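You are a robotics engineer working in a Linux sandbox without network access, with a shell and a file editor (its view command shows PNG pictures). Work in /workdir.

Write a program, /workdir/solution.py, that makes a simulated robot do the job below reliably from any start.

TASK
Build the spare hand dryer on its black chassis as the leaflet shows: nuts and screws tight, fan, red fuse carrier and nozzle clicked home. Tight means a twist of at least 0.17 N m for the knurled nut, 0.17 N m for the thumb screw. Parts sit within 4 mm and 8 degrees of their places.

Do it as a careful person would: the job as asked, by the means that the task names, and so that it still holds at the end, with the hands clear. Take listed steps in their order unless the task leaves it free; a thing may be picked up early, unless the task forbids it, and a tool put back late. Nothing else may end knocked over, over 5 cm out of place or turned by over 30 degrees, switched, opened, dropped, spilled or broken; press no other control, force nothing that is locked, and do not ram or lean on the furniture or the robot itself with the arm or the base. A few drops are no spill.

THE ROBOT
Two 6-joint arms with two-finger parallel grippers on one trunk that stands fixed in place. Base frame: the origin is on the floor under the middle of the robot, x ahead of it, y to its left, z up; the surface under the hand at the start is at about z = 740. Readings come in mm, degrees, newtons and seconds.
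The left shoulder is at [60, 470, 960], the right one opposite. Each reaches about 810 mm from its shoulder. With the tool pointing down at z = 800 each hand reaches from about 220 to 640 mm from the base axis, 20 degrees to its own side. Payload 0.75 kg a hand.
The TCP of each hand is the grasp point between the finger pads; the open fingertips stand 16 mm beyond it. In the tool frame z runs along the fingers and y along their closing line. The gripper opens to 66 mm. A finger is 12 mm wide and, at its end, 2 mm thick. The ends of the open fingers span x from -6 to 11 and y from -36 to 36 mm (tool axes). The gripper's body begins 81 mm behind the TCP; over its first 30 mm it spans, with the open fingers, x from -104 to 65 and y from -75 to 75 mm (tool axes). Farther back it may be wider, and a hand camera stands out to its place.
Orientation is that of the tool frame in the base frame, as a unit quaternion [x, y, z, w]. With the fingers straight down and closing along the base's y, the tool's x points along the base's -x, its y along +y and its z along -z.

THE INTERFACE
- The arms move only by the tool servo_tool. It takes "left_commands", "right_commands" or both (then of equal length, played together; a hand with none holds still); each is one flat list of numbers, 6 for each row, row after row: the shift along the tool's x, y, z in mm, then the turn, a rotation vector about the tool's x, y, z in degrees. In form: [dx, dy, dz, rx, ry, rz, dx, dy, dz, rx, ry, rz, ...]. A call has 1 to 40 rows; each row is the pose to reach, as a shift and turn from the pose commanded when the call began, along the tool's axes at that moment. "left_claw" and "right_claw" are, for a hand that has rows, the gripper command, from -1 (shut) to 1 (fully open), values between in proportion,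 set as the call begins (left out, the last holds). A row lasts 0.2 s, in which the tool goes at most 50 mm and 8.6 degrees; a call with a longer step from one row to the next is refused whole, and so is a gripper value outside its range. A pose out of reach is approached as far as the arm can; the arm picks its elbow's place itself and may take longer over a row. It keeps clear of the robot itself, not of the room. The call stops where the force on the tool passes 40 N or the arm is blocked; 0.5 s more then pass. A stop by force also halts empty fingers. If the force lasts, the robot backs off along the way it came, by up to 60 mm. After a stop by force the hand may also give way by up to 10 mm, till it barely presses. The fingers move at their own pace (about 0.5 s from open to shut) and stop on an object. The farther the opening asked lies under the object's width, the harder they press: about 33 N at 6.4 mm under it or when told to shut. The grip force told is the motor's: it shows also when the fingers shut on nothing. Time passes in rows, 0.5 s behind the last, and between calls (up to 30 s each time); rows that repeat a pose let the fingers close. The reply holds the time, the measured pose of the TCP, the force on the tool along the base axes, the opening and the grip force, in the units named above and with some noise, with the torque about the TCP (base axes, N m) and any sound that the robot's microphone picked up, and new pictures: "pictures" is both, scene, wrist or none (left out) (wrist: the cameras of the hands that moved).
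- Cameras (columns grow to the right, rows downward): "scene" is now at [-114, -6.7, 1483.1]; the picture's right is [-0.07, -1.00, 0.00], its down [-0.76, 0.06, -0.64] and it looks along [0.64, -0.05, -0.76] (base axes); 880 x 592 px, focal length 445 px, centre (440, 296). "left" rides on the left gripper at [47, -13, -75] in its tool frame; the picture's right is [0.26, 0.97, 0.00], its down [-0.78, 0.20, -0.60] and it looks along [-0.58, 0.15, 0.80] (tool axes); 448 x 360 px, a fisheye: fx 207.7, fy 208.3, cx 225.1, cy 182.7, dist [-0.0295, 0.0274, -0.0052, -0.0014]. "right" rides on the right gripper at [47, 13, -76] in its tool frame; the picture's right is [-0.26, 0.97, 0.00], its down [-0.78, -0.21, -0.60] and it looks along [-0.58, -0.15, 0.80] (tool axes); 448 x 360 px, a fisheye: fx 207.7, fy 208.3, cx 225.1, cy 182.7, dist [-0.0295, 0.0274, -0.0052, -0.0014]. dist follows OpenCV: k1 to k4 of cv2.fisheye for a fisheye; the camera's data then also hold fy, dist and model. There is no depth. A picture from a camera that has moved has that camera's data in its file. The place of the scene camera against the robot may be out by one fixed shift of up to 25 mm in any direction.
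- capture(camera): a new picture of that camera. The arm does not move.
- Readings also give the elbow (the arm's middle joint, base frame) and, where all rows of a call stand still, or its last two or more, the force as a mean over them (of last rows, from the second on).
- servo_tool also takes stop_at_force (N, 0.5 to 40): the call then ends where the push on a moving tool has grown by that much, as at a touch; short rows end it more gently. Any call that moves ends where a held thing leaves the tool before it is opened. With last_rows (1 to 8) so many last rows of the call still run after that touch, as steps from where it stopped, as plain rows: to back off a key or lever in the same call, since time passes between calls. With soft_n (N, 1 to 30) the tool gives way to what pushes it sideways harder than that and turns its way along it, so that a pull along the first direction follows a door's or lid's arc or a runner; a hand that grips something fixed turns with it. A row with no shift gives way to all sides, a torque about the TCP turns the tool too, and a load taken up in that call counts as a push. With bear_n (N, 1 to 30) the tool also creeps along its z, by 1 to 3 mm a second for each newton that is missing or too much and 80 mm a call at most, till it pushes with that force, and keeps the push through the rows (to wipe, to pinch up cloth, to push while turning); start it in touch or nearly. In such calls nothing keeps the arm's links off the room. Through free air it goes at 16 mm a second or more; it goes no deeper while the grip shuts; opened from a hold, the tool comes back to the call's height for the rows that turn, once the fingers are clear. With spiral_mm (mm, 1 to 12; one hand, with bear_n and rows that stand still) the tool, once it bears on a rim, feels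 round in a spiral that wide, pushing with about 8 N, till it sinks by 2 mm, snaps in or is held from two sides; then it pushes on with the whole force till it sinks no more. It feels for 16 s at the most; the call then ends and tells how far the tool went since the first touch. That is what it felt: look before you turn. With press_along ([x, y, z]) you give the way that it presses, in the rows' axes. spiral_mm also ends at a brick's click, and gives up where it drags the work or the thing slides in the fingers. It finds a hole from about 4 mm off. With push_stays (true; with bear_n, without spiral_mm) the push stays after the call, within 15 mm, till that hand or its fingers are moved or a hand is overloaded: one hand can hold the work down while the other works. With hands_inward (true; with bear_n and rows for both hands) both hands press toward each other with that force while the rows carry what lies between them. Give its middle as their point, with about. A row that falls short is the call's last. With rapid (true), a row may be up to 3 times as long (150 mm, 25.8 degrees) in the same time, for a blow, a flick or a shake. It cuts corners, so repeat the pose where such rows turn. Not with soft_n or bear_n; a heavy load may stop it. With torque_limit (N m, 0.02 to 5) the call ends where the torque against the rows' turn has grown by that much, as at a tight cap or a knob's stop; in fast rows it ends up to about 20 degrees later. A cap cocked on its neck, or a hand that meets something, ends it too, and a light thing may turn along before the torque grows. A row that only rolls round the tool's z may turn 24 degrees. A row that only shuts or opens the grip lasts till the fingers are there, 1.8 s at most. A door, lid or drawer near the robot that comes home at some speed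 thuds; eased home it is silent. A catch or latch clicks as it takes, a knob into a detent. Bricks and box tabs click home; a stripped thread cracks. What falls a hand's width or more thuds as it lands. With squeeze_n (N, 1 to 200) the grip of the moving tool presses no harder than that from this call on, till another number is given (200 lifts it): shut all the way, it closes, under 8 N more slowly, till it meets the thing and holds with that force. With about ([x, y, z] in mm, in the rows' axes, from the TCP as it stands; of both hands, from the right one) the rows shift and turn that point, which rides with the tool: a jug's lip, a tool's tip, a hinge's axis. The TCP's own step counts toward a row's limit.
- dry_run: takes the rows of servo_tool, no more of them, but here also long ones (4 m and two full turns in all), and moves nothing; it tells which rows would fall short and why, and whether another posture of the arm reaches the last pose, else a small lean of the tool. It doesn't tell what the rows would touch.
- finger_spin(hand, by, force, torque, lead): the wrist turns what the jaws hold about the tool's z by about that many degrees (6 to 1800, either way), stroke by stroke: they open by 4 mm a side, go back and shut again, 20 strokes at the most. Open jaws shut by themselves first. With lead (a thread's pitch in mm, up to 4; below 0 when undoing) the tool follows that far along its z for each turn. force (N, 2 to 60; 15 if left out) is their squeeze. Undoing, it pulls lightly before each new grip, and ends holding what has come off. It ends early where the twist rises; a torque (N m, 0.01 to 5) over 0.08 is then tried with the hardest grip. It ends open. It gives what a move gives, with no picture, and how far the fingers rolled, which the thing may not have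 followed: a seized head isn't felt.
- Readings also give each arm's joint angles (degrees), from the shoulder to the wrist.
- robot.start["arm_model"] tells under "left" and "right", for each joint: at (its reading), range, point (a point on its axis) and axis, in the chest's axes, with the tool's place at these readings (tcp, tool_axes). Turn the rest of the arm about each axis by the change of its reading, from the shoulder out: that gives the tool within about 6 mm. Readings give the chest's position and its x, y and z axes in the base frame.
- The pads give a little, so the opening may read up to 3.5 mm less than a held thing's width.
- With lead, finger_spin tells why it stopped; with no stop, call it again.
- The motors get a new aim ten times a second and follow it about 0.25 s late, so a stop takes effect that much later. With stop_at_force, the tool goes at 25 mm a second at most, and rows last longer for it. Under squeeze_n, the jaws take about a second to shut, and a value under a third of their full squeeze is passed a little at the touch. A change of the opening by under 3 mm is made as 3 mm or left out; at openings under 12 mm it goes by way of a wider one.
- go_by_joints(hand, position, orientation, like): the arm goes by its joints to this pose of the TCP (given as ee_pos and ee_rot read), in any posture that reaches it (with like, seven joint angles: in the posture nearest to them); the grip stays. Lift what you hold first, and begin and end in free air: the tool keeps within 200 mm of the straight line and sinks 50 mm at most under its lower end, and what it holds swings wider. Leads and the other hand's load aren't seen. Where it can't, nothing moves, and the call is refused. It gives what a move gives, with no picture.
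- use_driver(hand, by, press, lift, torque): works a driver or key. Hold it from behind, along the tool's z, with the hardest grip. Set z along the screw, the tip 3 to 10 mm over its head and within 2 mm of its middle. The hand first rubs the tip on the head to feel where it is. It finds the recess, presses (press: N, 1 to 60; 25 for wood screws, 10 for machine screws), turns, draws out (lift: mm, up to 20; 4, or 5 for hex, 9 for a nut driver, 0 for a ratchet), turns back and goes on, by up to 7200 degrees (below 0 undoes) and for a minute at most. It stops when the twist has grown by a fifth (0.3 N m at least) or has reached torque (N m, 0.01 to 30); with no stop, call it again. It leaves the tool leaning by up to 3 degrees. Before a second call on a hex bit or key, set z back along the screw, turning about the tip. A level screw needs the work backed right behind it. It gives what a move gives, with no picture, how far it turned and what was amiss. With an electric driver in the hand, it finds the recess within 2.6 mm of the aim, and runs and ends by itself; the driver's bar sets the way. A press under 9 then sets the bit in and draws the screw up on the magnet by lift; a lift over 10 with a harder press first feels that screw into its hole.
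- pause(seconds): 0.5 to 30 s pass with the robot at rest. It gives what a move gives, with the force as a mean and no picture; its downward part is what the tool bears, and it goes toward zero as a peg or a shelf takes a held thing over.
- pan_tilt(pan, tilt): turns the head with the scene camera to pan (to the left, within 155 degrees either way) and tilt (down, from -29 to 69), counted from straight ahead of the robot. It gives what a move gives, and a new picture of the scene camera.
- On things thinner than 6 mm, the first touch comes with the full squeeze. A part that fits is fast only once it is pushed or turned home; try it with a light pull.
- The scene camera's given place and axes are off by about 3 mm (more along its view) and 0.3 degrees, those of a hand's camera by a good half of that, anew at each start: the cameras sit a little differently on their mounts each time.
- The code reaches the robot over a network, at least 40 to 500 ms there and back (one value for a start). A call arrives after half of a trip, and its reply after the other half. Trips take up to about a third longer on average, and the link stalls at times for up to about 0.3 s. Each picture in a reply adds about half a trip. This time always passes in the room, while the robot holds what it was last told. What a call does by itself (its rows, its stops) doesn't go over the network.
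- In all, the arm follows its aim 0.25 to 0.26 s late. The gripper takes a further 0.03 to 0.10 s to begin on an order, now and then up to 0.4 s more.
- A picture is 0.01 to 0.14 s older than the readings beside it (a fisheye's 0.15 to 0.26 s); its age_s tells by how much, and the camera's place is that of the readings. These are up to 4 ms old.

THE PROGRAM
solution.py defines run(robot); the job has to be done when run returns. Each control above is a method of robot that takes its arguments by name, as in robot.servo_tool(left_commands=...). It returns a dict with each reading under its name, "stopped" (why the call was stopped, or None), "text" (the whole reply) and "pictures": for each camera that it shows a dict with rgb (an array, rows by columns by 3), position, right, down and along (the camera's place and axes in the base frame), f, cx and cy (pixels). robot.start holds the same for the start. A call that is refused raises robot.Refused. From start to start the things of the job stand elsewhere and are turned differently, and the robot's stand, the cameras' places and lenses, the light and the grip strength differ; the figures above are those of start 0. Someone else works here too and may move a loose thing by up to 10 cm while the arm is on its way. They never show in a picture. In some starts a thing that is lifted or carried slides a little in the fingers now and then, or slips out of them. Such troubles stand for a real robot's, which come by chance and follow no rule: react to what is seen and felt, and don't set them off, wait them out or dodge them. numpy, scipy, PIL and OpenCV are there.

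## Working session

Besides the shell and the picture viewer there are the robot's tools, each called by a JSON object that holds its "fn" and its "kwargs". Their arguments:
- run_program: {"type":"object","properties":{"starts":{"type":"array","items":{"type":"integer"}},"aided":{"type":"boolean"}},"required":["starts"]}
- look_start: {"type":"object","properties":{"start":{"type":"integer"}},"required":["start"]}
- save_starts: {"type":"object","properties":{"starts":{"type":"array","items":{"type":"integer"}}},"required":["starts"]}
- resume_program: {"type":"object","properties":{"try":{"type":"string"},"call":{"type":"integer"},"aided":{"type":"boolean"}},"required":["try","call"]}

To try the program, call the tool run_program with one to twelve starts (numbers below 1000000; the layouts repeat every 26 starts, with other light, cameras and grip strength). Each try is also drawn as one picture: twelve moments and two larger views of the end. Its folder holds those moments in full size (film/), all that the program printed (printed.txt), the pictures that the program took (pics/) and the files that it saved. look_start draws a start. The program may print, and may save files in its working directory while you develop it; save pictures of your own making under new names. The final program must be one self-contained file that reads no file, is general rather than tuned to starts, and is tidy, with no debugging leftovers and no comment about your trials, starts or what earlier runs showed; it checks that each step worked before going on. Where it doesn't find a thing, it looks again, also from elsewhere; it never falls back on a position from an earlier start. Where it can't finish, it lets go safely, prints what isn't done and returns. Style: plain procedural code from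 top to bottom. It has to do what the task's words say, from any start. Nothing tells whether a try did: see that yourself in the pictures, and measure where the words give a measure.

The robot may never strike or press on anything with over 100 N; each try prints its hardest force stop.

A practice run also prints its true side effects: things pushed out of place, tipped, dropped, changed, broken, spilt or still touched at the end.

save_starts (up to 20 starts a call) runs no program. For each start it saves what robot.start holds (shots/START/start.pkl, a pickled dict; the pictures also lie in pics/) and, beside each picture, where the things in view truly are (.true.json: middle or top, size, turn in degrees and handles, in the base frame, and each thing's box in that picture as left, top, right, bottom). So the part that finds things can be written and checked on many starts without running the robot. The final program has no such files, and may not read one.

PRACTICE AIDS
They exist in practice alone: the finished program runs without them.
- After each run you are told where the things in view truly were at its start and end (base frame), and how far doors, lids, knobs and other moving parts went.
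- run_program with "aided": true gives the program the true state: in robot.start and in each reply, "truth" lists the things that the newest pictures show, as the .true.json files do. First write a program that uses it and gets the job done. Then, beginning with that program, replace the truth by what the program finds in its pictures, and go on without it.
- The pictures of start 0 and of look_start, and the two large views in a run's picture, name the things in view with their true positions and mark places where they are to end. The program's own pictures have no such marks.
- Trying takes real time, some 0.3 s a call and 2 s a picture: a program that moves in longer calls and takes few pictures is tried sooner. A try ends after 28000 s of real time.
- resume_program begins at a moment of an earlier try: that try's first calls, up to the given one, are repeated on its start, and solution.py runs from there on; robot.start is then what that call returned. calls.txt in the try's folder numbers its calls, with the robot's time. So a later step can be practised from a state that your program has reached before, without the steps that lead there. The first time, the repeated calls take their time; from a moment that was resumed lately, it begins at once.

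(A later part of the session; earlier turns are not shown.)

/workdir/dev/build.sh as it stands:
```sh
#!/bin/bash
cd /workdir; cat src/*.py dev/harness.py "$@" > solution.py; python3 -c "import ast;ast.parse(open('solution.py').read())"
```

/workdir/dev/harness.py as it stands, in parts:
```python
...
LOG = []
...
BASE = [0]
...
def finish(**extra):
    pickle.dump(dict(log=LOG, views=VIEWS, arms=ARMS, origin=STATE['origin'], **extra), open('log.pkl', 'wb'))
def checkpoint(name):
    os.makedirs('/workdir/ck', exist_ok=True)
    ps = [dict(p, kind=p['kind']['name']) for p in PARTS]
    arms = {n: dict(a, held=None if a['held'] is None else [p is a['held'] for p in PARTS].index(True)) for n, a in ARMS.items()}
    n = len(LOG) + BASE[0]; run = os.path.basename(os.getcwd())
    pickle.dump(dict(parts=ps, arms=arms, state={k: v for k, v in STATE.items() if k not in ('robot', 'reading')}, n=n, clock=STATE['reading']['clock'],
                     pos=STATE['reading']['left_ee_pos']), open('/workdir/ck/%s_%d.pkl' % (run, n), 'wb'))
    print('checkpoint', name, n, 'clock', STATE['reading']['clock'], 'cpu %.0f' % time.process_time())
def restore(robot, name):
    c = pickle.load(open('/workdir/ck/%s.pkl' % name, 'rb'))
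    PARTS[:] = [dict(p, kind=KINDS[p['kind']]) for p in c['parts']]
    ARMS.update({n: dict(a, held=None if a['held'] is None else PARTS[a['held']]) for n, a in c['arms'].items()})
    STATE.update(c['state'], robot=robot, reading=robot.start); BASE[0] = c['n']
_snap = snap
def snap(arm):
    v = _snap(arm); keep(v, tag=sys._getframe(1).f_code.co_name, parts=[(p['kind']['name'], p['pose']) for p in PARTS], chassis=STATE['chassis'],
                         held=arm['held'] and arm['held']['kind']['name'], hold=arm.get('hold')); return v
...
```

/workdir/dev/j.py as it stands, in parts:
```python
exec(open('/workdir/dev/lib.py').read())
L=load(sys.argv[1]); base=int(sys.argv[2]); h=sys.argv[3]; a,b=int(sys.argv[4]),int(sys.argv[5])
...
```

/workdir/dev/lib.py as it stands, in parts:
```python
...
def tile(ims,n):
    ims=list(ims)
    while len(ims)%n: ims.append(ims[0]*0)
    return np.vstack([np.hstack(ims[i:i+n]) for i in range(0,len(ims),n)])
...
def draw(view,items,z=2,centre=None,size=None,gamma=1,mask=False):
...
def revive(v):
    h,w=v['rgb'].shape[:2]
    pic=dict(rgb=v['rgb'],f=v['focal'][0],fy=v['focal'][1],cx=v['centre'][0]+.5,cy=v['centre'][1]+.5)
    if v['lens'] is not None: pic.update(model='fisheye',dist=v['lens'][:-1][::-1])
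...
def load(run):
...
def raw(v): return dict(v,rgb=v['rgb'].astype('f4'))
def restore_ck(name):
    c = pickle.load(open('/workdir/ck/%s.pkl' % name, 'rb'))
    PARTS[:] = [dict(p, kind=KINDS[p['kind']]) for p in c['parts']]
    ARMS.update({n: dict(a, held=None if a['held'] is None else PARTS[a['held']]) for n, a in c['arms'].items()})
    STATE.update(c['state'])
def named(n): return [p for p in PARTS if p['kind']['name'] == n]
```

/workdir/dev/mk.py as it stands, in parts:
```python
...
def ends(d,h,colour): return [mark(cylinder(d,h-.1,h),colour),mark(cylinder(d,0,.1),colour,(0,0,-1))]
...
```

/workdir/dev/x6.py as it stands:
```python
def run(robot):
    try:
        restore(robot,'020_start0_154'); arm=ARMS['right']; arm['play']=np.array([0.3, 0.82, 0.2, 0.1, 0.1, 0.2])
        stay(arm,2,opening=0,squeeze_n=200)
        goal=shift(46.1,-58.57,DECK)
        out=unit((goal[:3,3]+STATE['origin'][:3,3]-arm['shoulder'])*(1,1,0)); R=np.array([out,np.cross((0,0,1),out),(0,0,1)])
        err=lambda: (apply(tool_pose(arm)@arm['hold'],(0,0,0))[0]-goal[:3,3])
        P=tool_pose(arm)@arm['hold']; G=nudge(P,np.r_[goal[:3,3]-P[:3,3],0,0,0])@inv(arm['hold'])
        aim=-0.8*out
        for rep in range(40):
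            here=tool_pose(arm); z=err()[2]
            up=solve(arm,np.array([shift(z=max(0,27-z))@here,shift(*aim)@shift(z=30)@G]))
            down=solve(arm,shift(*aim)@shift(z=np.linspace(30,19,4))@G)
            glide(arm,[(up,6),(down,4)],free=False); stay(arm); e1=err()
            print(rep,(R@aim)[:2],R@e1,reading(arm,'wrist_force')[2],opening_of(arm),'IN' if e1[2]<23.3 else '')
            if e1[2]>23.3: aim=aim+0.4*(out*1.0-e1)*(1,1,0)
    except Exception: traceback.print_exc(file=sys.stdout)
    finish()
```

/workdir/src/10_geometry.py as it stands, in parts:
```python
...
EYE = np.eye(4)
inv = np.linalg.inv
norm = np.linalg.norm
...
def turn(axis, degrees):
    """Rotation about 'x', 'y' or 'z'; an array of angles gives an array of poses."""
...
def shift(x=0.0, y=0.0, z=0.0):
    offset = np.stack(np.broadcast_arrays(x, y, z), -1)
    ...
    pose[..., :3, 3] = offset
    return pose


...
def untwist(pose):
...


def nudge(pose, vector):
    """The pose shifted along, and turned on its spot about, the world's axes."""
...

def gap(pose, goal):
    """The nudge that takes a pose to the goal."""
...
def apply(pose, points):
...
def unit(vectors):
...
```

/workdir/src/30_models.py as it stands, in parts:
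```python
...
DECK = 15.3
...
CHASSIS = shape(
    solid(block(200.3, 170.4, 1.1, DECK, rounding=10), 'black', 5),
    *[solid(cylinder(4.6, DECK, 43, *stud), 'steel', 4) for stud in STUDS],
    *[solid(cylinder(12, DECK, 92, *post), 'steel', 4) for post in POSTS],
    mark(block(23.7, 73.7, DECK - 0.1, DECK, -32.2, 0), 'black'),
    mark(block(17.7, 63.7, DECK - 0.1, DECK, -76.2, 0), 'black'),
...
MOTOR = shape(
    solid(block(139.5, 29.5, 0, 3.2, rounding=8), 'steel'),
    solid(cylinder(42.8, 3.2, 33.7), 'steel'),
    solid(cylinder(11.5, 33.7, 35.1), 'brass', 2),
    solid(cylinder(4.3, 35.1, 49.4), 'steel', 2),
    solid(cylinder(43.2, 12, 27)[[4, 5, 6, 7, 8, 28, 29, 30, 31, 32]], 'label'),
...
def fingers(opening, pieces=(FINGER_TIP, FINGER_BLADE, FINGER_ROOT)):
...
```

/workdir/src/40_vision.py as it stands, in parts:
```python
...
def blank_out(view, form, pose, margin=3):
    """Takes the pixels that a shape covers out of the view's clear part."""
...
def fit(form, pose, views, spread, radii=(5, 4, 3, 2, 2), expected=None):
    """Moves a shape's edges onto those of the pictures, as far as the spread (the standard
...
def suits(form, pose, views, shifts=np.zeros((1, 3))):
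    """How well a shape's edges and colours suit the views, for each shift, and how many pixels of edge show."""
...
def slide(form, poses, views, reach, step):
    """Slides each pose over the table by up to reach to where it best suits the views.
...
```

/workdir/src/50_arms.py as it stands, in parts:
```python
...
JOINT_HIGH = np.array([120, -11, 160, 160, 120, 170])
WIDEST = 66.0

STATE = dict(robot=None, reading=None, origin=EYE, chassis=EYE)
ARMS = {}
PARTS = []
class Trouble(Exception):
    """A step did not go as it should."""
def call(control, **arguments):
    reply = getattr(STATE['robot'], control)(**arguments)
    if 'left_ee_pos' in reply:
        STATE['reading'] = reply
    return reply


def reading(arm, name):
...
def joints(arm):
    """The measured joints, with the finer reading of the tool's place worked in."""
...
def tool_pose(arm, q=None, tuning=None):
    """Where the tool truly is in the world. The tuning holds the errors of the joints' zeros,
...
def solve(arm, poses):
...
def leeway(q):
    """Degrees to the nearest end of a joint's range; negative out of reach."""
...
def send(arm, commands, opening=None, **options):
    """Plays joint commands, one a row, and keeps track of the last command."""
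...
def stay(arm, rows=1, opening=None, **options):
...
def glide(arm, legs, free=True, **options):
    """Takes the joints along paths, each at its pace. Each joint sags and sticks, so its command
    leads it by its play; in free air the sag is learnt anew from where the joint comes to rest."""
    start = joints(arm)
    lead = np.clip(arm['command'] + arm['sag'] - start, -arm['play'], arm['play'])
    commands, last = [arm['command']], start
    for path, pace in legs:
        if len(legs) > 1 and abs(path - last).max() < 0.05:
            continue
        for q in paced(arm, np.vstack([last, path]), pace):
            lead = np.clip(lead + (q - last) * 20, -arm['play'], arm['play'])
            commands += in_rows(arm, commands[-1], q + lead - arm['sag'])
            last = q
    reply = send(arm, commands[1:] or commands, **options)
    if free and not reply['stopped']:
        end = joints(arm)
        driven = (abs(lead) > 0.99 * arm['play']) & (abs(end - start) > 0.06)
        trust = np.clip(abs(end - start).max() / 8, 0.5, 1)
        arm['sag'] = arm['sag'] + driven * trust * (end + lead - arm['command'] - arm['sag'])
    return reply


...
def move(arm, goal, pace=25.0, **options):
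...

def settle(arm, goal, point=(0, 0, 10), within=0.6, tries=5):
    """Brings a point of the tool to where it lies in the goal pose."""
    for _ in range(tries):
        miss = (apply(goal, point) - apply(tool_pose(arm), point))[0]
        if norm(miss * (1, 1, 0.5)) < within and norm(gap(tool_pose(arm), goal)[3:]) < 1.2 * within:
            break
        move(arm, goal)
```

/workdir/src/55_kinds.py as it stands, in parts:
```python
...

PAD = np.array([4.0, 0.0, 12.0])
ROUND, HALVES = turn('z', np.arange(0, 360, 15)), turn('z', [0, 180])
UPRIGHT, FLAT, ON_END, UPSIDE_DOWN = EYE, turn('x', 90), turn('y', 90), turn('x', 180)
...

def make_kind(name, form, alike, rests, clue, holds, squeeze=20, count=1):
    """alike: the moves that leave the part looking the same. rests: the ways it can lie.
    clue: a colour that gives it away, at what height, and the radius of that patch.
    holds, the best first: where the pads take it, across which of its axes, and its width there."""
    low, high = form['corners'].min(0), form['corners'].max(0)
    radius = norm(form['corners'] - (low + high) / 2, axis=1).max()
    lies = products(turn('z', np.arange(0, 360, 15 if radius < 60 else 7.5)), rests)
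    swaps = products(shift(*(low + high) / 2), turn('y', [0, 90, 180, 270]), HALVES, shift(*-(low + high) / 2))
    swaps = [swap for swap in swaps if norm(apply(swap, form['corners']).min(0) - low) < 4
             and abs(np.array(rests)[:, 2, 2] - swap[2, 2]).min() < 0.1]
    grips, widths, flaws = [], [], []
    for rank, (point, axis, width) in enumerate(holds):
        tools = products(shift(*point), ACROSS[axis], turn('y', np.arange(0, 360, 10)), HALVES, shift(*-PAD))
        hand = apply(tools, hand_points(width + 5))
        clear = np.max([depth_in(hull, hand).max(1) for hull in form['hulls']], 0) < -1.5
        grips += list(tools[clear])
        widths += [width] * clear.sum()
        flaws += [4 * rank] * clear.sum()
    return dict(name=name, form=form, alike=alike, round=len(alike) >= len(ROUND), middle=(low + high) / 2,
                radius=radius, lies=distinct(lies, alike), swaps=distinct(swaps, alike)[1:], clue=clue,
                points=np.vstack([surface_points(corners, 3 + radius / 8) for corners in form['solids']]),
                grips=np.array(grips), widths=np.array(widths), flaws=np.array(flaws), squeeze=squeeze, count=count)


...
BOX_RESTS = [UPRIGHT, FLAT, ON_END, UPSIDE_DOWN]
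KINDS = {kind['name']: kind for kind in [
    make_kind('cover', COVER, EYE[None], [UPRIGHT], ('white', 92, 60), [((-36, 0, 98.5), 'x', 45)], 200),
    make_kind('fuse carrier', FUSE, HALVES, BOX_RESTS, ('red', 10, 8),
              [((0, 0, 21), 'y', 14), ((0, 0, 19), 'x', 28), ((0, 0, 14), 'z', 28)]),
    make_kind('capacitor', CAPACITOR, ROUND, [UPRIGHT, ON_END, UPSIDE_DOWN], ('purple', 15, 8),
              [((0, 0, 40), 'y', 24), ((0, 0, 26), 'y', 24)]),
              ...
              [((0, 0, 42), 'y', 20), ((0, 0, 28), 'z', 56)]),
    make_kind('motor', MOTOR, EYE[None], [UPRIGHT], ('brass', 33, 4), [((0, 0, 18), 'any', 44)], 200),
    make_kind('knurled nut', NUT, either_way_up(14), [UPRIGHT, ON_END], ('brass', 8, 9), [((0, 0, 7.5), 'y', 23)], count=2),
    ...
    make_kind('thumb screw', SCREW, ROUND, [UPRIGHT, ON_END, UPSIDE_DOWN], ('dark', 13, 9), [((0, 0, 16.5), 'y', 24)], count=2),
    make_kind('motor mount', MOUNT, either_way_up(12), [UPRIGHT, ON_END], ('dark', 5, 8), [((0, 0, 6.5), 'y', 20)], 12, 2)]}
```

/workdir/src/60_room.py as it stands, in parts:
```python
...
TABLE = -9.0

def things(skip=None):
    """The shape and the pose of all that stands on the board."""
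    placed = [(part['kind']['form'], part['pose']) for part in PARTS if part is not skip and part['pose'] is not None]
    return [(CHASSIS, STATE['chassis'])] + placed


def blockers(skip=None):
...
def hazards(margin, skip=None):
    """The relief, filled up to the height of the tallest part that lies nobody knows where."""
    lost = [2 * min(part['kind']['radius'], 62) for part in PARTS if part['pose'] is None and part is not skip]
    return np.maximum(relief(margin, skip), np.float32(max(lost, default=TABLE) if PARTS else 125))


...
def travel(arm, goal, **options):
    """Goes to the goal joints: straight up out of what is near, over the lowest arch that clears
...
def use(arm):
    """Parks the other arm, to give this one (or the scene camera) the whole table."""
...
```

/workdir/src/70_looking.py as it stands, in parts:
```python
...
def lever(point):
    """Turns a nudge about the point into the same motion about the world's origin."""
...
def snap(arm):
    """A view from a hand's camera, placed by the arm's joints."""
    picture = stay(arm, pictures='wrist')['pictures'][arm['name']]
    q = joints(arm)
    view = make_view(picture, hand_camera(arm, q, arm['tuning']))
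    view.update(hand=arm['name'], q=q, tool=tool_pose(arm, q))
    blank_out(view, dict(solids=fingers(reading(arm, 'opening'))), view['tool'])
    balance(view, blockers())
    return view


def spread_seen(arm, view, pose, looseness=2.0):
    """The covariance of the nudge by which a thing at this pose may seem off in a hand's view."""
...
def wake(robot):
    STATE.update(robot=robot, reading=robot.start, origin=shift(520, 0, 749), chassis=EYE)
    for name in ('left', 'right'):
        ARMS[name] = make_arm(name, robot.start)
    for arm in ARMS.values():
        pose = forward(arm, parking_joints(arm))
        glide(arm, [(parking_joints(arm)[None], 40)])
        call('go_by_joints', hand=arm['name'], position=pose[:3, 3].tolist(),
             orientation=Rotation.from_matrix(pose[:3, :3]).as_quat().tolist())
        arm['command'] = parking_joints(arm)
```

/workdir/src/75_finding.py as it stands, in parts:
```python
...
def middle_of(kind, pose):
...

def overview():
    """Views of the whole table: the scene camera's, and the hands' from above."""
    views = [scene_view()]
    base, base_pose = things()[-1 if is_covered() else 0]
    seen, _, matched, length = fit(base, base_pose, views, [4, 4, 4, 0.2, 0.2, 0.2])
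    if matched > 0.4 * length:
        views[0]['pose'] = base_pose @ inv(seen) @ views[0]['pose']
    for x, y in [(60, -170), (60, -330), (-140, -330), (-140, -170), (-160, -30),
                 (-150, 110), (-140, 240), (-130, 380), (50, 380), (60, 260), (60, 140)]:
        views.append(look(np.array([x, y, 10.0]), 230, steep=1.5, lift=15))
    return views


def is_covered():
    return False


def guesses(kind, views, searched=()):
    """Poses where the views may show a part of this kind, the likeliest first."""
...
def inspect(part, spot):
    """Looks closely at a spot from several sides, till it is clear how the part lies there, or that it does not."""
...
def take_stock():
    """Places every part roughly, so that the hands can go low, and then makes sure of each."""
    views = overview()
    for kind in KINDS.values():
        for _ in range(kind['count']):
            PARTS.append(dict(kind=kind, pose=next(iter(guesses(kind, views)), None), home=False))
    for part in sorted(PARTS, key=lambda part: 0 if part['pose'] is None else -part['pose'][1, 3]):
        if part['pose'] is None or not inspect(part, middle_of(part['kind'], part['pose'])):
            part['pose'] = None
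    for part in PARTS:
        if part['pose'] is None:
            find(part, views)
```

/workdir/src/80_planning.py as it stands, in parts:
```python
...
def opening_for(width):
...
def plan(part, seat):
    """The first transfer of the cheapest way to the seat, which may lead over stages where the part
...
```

```bash
cd /workdir; python3 - <<'E'
import re
def sub(f,a,b,n=1):
    s=open(f).read(); assert a in s,(f,a); open(f,'w').write(s.replace(a,b) if n==0 else s.replace(a,b,n))
sub('src/50_arms.py',"STATE = dict(robot=None, reading=None, origin=EYE, chassis=EYE)","STATE = dict(robot=None, reading=None, origin=EYE)")
sub('src/60_room.py','''    placed = [(part['kind']['form'], part['pose']) for part in PARTS if part is not skip and part['pose'] is not None]
    return [(CHASSIS, STATE['chassis'])] + placed
''','''    return [(part['kind']['form'], part['pose']) for part in PARTS if part is not skip and part['pose'] is not None]
''')
sub('src/60_room.py',"np.float32(max(lost, default=TABLE) if PARTS else 125))","np.float32(max(lost, default=TABLE)))")
sub('src/60_room.py','''def things(skip=None):''','''def named(name):
    return [part for part in PARTS if part['kind']['name'] == name]


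def things(skip=None):''')
sub('src/55_kinds.py',"KINDS = {kind['name']: kind for kind in [\n","KINDS = {kind['name']: kind for kind in [\n    make_kind('chassis', CHASSIS, EYE[None], [UPRIGHT], ('black', DECK, 60), []),\n")
sub('src/70_looking.py',"origin=shift(520, 0, 749), chassis=EYE)\n","origin=shift(520, 0, 749))\n    PARTS[:] = [dict(kind=kind, pose=None, home=False) for kind in KINDS.values() for _ in range(kind['count'])]\n    named('chassis')[0].update(pose=EYE, home=True)\n")
sub('src/70_looking.py',"    picture = stay(arm, pictures='wrist')['pictures'][arm['name']]\n    q = joints(arm)","    picture = stay(arm, 2, pictures='wrist')['pictures'][arm['name']]\n    q = joints(arm)")
sub('src/70_looking.py',"    blank_out(view, dict(solids=fingers(reading(arm, 'opening'))), view['tool'])\n","    if arm['held'] is not None:\n        arm['held']['pose'] = view['tool'] @ arm['hold']\n    blank_out(view, dict(solids=fingers(reading(arm, 'opening'))), view['tool'])\n")
sub('src/75_finding.py',"    base, base_pose = things()[-1 if is_covered() else 0]\n","    base, base_pose = work()['kind']['form'], work()['pose']\n")
sub('src/75_finding.py','''def is_covered():
    return False


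''','')
sub('src/75_finding.py','''def overview():''','''def work():
    """The part by which the work is seen: the chassis, till the cover hides it."""
    return [part for part in named('chassis') + named('cover') if part['home']][-1]


def overview():''')
sub('src/75_finding.py','''    views = overview()
    for kind in KINDS.values():
        for _ in range(kind['count']):
            PARTS.append(dict(kind=kind, pose=next(iter(guesses(kind, views)), None), home=False))
    for part in sorted(PARTS, key=lambda part: 0 if part['pose'] is None else -part['pose'][1, 3]):
        if part['pose'] is None or not inspect(part, middle_of(part['kind'], part['pose'])):
            part['pose'] = None
    for part in PARTS:
''','''    views, loose = overview(), [part for part in PARTS if not part['home']]
    for part in loose:
        part['pose'] = next(iter(guesses(part['kind'], views)), None)
    for part in sorted(loose, key=lambda part: 0 if part['pose'] is None else -part['pose'][1, 3]):
        if part['pose'] is None or not inspect(part, middle_of(part['kind'], part['pose'])):
            part['pose'] = None
    for part in loose:
''')
sub('dev/harness.py',"    STATE.update(c['state'], robot=robot, reading=robot.start); BASE[0] = c['n']\n","    STATE.update(c['state'], robot=robot, reading=robot.start); BASE[0] = c['n']\n    if not named('chassis'): PARTS.insert(0, dict(kind=KINDS['chassis'], pose=EYE, home=True))\n    for a in ARMS.values(): a['play'] = np.array([0.3, 0.82, 0.2, 0.1, 0.1, 0.2])\n")
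sub('dev/harness.py',"chassis=STATE['chassis'],","chassis=PARTS[0]['pose'],")
sub('dev/harness.py',"def named(n): return [p for p in PARTS if p['kind']['name'] == n]\n","")
sub('dev/harness.py',"    return r\nBASE","    for k in r:\n        if 'sound' in k or 'hear' in k: print('#%d %s: %s' % (len(LOG) + BASE[0], k, r[k]))\n    return r\nBASE")
sub('dev/lib.py',"    STATE.update(c['state'])\n","    STATE.update(c['state'])\n    if not named('chassis'): PARTS.insert(0, dict(kind=KINDS['chassis'], pose=EYE, home=True))\n")
E
cat > src/85_handling.py <<'E'


# ---------------------------------------------------------------- seeing things again, close to the hand

def best_fit(form, seeds, view, spread, expected):
    """The best of the fits from several seeds, and how well it suits the view."""
    found = []
    for seed in seeds:
        pose, _, matched, length = fit(form, seed, [view], spread, (6, 4, 3, 2, 2), expected)
        away = gap(expected, pose)
        score = suits(form, pose, [view])[0][0] + matched - 0.4 * length - 2 * away @ inv(spread) @ away
        found.append((score, score / (length + 60), pose))
    return max(found, key=lambda entry: entry[0])[:0:-1]


def seen_again(arm, view, part, pose, reach=6):
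    """Where a view shows a part that should be at about this pose, and how well."""
    kind = part['kind']
    view = dict(view, blockers=blockers(part))
    tip = 0.1 if part['home'] else 2
    spread = spread_seen(arm, view, pose) + np.diag(np.square([reach / 3, reach / 3, 0.5, tip, tip, reach / 3]))
    turned = [nudge(pose, np.r_[0, 0, 0, 0, 0, angle]) for angle in np.arange(-(reach // 6), reach // 6 + 1) * 2]
    return best_fit(kind['form'], [pose] + slide(kind['form'], turned, [view], reach, reach / 8)[:1], view, spread, pose)


def move_work(part, seen):
    """Slides the chassis, with all that is on it, so that this part of it is where it was seen."""
    motion = nudge(part['pose'], gap(part['pose'], seen) * (1, 1, 0, 0, 0, 1)) @ inv(part['pose'])
    for other in PARTS:
        if other['home']:
            other['pose'] = motion @ other['pose']


def sight(arm, view, base):
    """Where the view shows this part of the work."""
    for reach in (6, 20):
        seen, quality = seen_again(arm, view, base, base['pose'], reach)
        print('   sight', base['kind']['name'], gap(base['pose'], seen), round(quality, 2))
        if quality > 0.3:
            move_work(base, seen)
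            return seen
    raise Trouble('the %s does not show' % base['kind']['name'])


def feel_load(arm, view, looseness):
    """Mends the hold by where the view shows the part between the fingers."""
    form, tool = arm['held']['kind']['form'], view['tool']
    pads, pose = tool @ shift(*PAD), tool @ arm['hold']
    carry = lever(pads[:3, 3] - pose[:3, 3]) @ np.kron(np.eye(2), tool[:3, :3])
    spread = carry @ np.diag(np.square(looseness * np.array([2, 0.5, 2, 1.5, 5, 1.5]))) @ carry.T
    slips = [EYE, *shift(x=[-4, 4]), *shift(z=[-4, 4]), *turn('y', [-12, 12])]
    seen, quality = best_fit(form, pads @ np.array(slips) @ inv(pads) @ pose, view, spread, pose)
    print('   hold', untwist(inv(pads) @ seen @ inv(pose) @ pads), round(quality, 2), opening_of(arm))
    if quality > 0.1:
        arm['hold'], arm['held']['pose'] = inv(tool) @ seen, seen


# ---------------------------------------------------------------- taking and putting down

def opening_of(arm):
    return float(reading(arm, 'opening'))


def load_pose(arm):
    return tool_pose(arm) @ arm['hold']


def check_grip(arm):
    if not -6 < opening_of(arm) - arm['width'] < 4:
        raise Trouble('the %s is not in the fingers' % arm['held']['kind']['name'])


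def way_out(tool, distance):
    """The shift upward, square to the closing line, by which the fingers leave or meet a part."""
    return shift(*distance * unit((0, 0, 1) - tool[2, 1] * tool[:3, 1]))


def pick(arm, part, grip, pose):
    """Takes the part, which should be at this pose, with this grip."""
    kind = part['kind']
    grip, width = kind['grips'][grip], kind['widths'][grip]
    tool = pose @ grip
    above = max(28, apply(pose, kind['form']['corners'])[:, 2].max() - apply(tool, PAD)[0, 2] + 16)
    use(arm)
    travel(arm, solve(arm, way_out(tool, above) @ tool), opening=opening_for(width), squeeze_n=200)
    seen, quality = seen_again(arm, snap(arm), part, pose)
    print('   seen', gap(pose, seen), round(quality, 2))
    if quality < 0.3:
        raise Trouble('the %s is not where it was' % kind['name'])
    tool = seen @ grip
    settle(arm, way_out(tool, above - 8) @ tool, 2.0)
    move(arm, way_out(tool, 2) @ tool, 10)
    settle(arm, tool, 1.2)
    print('   at', gap(tool @ shift(*PAD), tool_pose(arm) @ shift(*PAD)))
    stay(arm, opening=0, squeeze_n=kind['squeeze'])
    hold = inv(tool_pose(arm)) @ seen
    arm.update(held=part, width=width, hold=shift(y=-apply(hold @ grip, PAD)[0, 1]) @ hold)
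    check_grip(arm)
    move(arm, way_out(tool, 20) @ tool, 10)
    check_grip(arm)
    feel_load(arm, snap(arm), 1)


def let_go(arm):
    """Opens the fingers and takes them up off the part."""
    arm['held']['pose'] = load_pose(arm)
    move(arm, tool_pose(arm), free=False)
    stay(arm, opening=opening_for(arm['width']), squeeze_n=200)
    arm['held'] = None
    move(arm, shift(z=25) @ tool_pose(arm), 10)


def carry_over(arm, goal, height):
    """Carries the load to so far above a goal, and looks at it there."""
    tool = shift(z=height) @ goal @ inv(arm['hold'])
    if leeway(solve(arm, tool)) < -4.5:
        raise Trouble('the arm does not reach with the %s held so' % arm['held']['kind']['name'])
    travel(arm, solve(arm, tool))
    check_grip(arm)
    view = snap(arm)
    feel_load(arm, view, 0.4)
    return view


def lower(arm, goal, overdrive=2.0):
    """Lowers the load to a goal on which it is to rest. Returns how far above it that ends."""
    for height in (3, -overdrive):
        if gap(goal, load_pose(arm))[2] > height + 2:
            move(arm, shift(z=height) @ goal @ inv(arm['hold']), 5, free=False)
    stay(arm)
    print('   lowered', gap(goal, load_pose(arm)), reading(arm, 'wrist_force'))
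    return gap(goal, load_pose(arm))[2]


def set_down(arm, goal):
    carry_over(arm, goal, 12)
    settle(arm, shift(z=5) @ goal @ inv(arm['hold']), 2.0)
    lower(arm, goal, 1.5)
    let_go(arm)


def outward(arm, point):
    return unit((point + STATE['origin'][:3, 3] - arm['shoulder']) * (1, 1, 0))


def land(arm, goal, mouth, depth, tries):
    """Lands the load lightly on the mouth of its seat, so far above the goal, till it sinks in by depth."""
    out = outward(arm, goal[:3, 3])
    aim = np.r_[-1.2 * out, 0, 0, 0]
    for _ in range(tries):
        tool = nudge(goal, aim) @ inv(arm['hold'])
        below = max(mouth + 2 - gap(goal, load_pose(arm))[2], 0)
        up = solve(arm, np.array([shift(z=below) @ tool_pose(arm), shift(z=mouth + 5) @ tool]))
        down = solve(arm, shift(z=np.linspace(mouth + 5, mouth - 6, 4)) @ tool)
        glide(arm, [(up, 6), (down, 4)], free=False)
        stay(arm)
        check_grip(arm)
        miss = gap(goal, load_pose(arm))
        print('   land', miss - (0, 0, mouth, 0, 0, 0), reading(arm, 'wrist_force')[2])
        if miss[2] < mouth - depth:
            return True
        aim += 0.4 * (np.r_[0.7 * out, 0, 0, 0] - miss) * (1, 1, 0, 0, 0, 1)
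    return False
E
python3 - <<'E'
s=open('/workdir/src/50_arms.py').read()
a=s.index("def settle")
s=s[:a]+'''def settle(arm, goal, within):
    """Brings the pads to where they are in the goal pose."""
    for _ in range(4):
        if norm(gap(tool_pose(arm) @ shift(*PAD), goal @ shift(*PAD)) * (1, 1, 0.7, 0.6, 0.6, 0.6)) < within:
            break
        move(arm, goal)
'''
s=s.replace("WIDEST = 66.0\n","WIDEST = 66.0\nPAD = np.array([4.0, 0.0, 12.0])\n")
s=s.replace("    reply = send(arm, commands[1:] or commands, **options)\n","    reply = send(arm, commands[1:] + commands[-1:], **options)\n")
open('/workdir/src/50_arms.py','w').write(s)
s=open('/workdir/src/55_kinds.py').read()
s=s.replace("PAD = np.array([4.0, 0.0, 12.0])\n","").replace("squeeze=20,","squeeze=200,").replace("'x', 45)], 200)","'x', 45)])").replace("'any', 44)], 200)","'any', 44)])").replace("'y', 20)], 12, 2)","'y', 20)], count=2)")
open('/workdir/src/55_kinds.py','w').write(s)
s=open('/workdir/src/85_handling.py').read()
s=s.replace("        stay(arm)\n        check_grip(arm)\n        miss","        check_grip(arm)\n        miss").replace("    stay(arm)\n    print('   lowered'","    print('   lowered'")
open('/workdir/src/85_handling.py','w').write(s)
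E
cat > dev/common.py <<'E'
def fetch(name, seat):
    part=min([p for p in named(name) if not p['home']],key=lambda p:plan(p,seat)[0])
    while True:
        c,arm,g,a,b,done=plan(part,seat); print(name,round(c),arm['name'],done)
        pick(arm,part,g,a)
        if done: return arm,part,inv(seat)@b
        set_down(arm,b)
def simple(name, local, mouth, base='chassis'):
    base=named(base)[0]
    arm,part,al=fetch(name,base['pose']@local)
    for k in range(3):
        v=carry_over(arm,base['pose']@local@al,mouth+10); goal=sight(arm,v,base)@local@al
        if land(arm,goal,mouth,2.2,6): break
    else: raise Trouble('no')
    lower(arm,goal); let_go(arm); part['home']=True; snap(arm)
E
cat > dev/x7.py <<'E'
def run(robot):
    try:
        restore(robot,'019_start0_133')
        simple('motor mount',shift(46,58,DECK),25)
        simple('motor mount',shift(46,-58,DECK),25)
        checkpoint('mounts')
        simple('motor',shift(46,0,DECK+12)@turn('z',90),13)
        checkpoint('motor')
    except Exception: traceback.print_exc(file=sys.stdout)
    finish()
E
dev/build.sh dev/common.py dev/x7.py
```

```text
(no output)
```

{"fn": "resume_program", "kwargs": {"try": "019_start0", "call": 133}}

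```text
start 0: the program ran to its end; ended at 586 s after 81 calls; force stops 0; side effects: none; picture: runs/026_start0/film.png
truly, at the start (base frame, mm): motor middle [508.0, 186.0, 774.0], turned -6.0 degrees; dryer cover middle [547.0, -397.0, 802.0], turned -13.0 degrees; heater cassette middle [395.0, 118.0, 777.0], turned -90.0 degrees; sensor board middle [463.0, 356.0, 746.0], turned 15.0 degrees; air filter middle [317.0, 250.0, 777.0], turned -29.0 degrees; capacitor middle [500.0, 246.0, 775.0], turned -152.0 degrees; motor mount middle [328.0, -167.0, 755.0], turned -133.0 degrees; motor mount middle [337.0, 8.0, 755.0], turned 116.0 degrees; fan wheel middle [575.0, 94.0, 758.0], turned 167.0 degrees; fuse carrier middle [646.0, 109.0, 756.0], turned 141.0 degrees; nozzle middle [360.0, -375.0, 762.0], turned -90.0 degrees; knurled nut middle [627.0, 201.0, 756.0], turned -52.0 degrees; thumb screw middle [348.0, -59.0, 760.0], turned -27.0 degrees; knurled nut middle [497.0, 47.0, 756.0], turned -100.0 degrees; thumb screw middle [360.0, -283.0, 764.0], turned 90.0 degrees; grey work board middle [485.0, -70.0, 751.0], turned -90.0 degrees
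truly, at the end (base frame, mm): motor middle [567.0, -69.0, 802.0], turned -90.0 degrees; dryer cover middle [547.0, -397.0, 802.0], turned -13.0 degrees; heater cassette middle [437.0, 122.0, 759.0], turned -81.0 degrees; sensor board middle [463.0, 356.0, 746.0], turned 15.0 degrees; air filter middle [317.0, 250.0, 777.0], turned -28.0 degrees; capacitor middle [500.0, 246.0, 775.0], turned -152.0 degrees; fan wheel middle [575.0, 94.0, 758.0], turned 167.0 degrees; fuse carrier middle [646.0, 109.0, 756.0], turned 141.0 degrees; nozzle middle [360.0, -375.0, 762.0], turned -90.0 degrees; knurled nut middle [627.0, 201.0, 756.0], turned -52.0 degrees; thumb screw middle [348.0, -59.0, 760.0], turned -27.0 degrees; knurled nut middle [497.0, 47.0, 756.0], turned -100.0 degrees; thumb screw middle [360.0, -283.0, 764.0], turned 90.0 degrees; dryer chassis middle [520.0, -70.0, 795.0], turned -90.0 degrees; grey work board middle [485.0, -70.0, 751.0], turned -90.0 degrees; hand dryer leaflet middle [815.0, -84.0, 873.0], turned -86.0 degrees
motor mount 62 right True
   seen [-0.06 -0.27  0.41  0.75 -0.32  0.  ] 0.84
   at [ 0.81 -0.45  0.08 -0.13 -0.24 -0.05]
   hold [ 0.13  0.    0.26  0.01  0.53 -0.01] 1.16 16.3
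   hold [ 0.07 -0.01  0.04 -0.02 -0.36 -0.01] 1.09 16.3
   sight chassis [ 0.41 -0.95  0.09  0.05 -0.21  0.16] 1.68
   land [-0.82  0.05 -4.99 -0.12 -0.25 -0.02] 3.9
   lowered [ 0.04  1.01 -0.18  0.07 -0.16 -0.08] [-4.1 -2.9  6.1]
motor mount 15 right True
   seen [ 0.01  0.09  0.7  -0.49 -0.28 -0.01] 1.35
   at [-0.13  0.02  1.33  0.18  0.25  0.12]
   hold [ 0.58 -0.09  0.43 -0.07 -1.03 -0.04] 1.23 16.3
   hold [ 0.08  0.03  0.11 -0.    0.08 -0.  ] 0.63 16.3
   sight chassis [-0.17  0.52 -0.25 -0.13 -0.03 -0.16] 1.32
   land [ 0.06  2.58  1.59  0.16 -0.55  0.4 ] 10.6
   land [-1.03 -0.12 -6.06 -0.32 -0.01  0.23] 3.8
   lowered [-0.21  0.06 -0.04 -0.38  0.17  0.11] [-8.7 -6.2  6.1]
checkpoint mounts 169 clock 479.7 cpu 5
motor 127 left False
   seen [ 0.18 -0.56 -0.29 -2.57 -0.3   0.17] 0.63
   at [ 0.36  0.3   0.44 -0.05 -0.08 -0.01]
   hold [-0.35  0.31 -1.23  0.91  3.18  0.27] 0.5 43.2
   hold [ 0.01  0.13  0.05 -0.07  0.85  0.22] 0.34 43.2
   lowered [ 1.   -0.16  1.1   0.09 -0.15 -0.13] [-2.5  4.7  2.6]
motor 18 right True
   seen [-0.51  1.42 -4.    0.36 -0.11  0.31] 0.61
   at [-0.41 -0.26 -0.43 -0.11 -0.03  0.06]
   hold [-0.77 -1.23  1.32  1.27  1.35 -0.12] 0.68 42.9
   hold [-0.06 -0.    0.41  0.24  0.46  0.05] 0.66 42.9
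   sight chassis [ 0.24 -0.1  -0.03 -0.12 -0.03  0.04] 1.26
   land [-0.93  1.14 -4.55  0.08 -0.06  0.28] 0.2
   lowered [ 0.72  2.54  0.35  0.33 -0.14  0.  ] [-0.3  0.9  0.4]
checkpoint motor 214 clock 586.0 cpu 9
```

```bash
cd /workdir; cat > dev/w.py <<'E'
exec(open('/workdir/dev/lib.py').read())
run=sys.argv[1]; idx=eval(sys.argv[2]); over=len(sys.argv)>3
L=load(run); ims=[]
print([(k,v['call'],v['tag']) for k,v in enumerate(L['views'])][-20:])
for i in idx:
    v=raw(L['views'][i]); items=[(KINDS[n]['form'],p) for n,p in v['parts'] if p is not None] if over else []
    im=draw(v,items,1.15,gamma=.7); cv2.putText(im,'%d %s'%(v['call'],v['tag']),(3,14),0,.5,(255,255,0)); ims.append(im)
out(tile(ims,min(3,len(ims))))
E
python3 dev/w.py 026_start0 "[0,1,8,9,10,11,12,13,14]" 1
```

```text
[(0, 135, 'pick'), (1, 142, 'pick'), (2, 145, 'carry_over'), (3, 152, 'simple'), (4, 154, 'pick'), (5, 159, 'pick'), (6, 161, 'carry_over'), (7, 169, 'simple'), (8, 172, 'pick'), (9, 181, 'pick'), (10, 183, 'carry_over'), (11, 195, 'pick'), (12, 205, 'pick'), (13, 207, 'carry_over'), (14, 214, 'simple')]
```

View /workdir/pics/m.png

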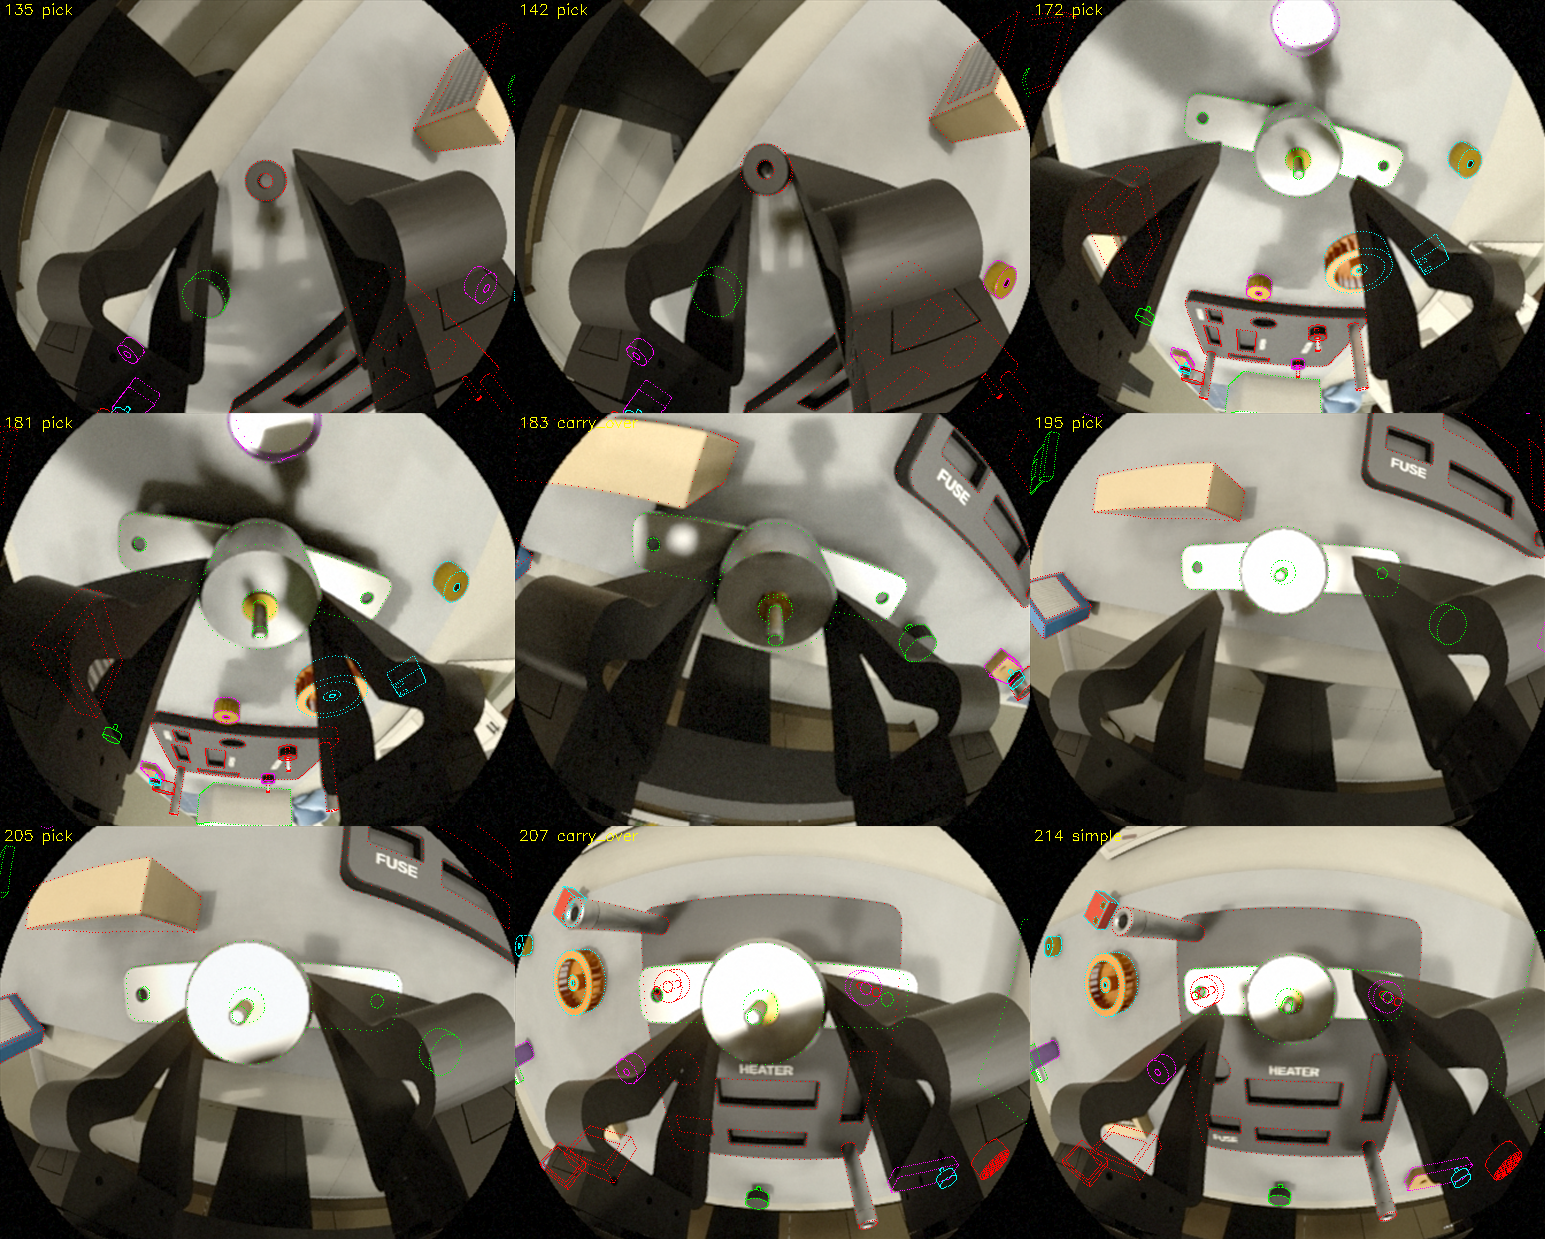

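```bash
cd /workdir; python3 - <<'E'
exec(open('/workdir/dev/lib.py').read())
L=load('026_start0'); ARMS.update(L['arms']); STATE['origin']=L['origin']
ims=[]
for i in (11,12,8):
    v=revive(L['views'][i]); arm=ARMS[v['hand']]
    PARTS[:]=[dict(kind=KINDS[n],pose=p,home=False) for n,p in v['parts']]
    m=named('motor')[0]; P=m['pose']
    sp=spread_seen(arm,v,P); print(np.sqrt(sp.diagonal()), untwist(P))
    seen,q=seen_again(arm,v,m,P); print(gap(P,seen),q)
    s2,_,mm,l=fit(MOTOR,P,[v],[3,3,.2,.3,.3,3]); print(gap(P,s2),mm,l, suits(MOTOR,s2,[v]),suits(MOTOR,seen,[v]))
    c,q=seen_again(arm,v,PARTS[0],PARTS[0]['pose']); print('chassis',gap(PARTS[0]['pose'],c),q)
    ims.append(draw(v,[(MOTOR,seen),(MOTOR,s2)],6,middle_of(m['kind'],P),(1500,560),1.3))
out(np.vstack(ims[:2]))
E
```

```text
[1.28 1.29 1.12 0.27 0.27 0.25] [-158.9   119.85    1.1    -0.06   -0.19   97.37]
[-0.51  1.42 -4.    0.36 -0.11  0.31] 0.6109505755657034
[-0.11 -0.09 -0.09 -0.17  0.11  0.02] 364.4952470342404 651.4924971067627 (array([273.82]), np.float64(664.9905774595924)) (array([292.93]), np.float64(645.4012691302679))
chassis [-0.79  1.35 -0.19  0.47  1.46  0.24] 1.2106404604262044
[1.21 1.23 1.12 0.27 0.27 0.25] [-161.14  116.96    9.8     0.1     0.52   97.01]
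[-0.5   1.54 -1.46  1.55 -0.8   0.55] 0.6952717877700603
[-0.52  1.31 -0.    0.3  -0.15  0.55] 434.6565093910697 722.1570173347848 (array([271.66]), np.float64(721.3999754950003)) (array([368.89]), np.float64(843.9176865972731))
chassis [-1.07  0.88 -0.74 -0.06  2.34  0.07] 1.2496993585682894
[1.52 1.28 1.23 0.28 0.29 0.25] [-11.64 256.05   0.26  -0.13  -1.19 173.64]
[ 0.18 -0.56 -0.29 -2.57 -0.3   0.17] 0.6319742587484517
[ 0.37 -0.31 -0.02 -0.02 -0.09  0.07] 510.11410404075303 936.6617488531858 (array([441.37]), np.float64(886.7743013548122)) (array([412.65]), np.float64(882.1875704387991))
chassis [ 0.8   0.21  0.15 -0.25 -0.2   0.08] 1.037236096333546
```

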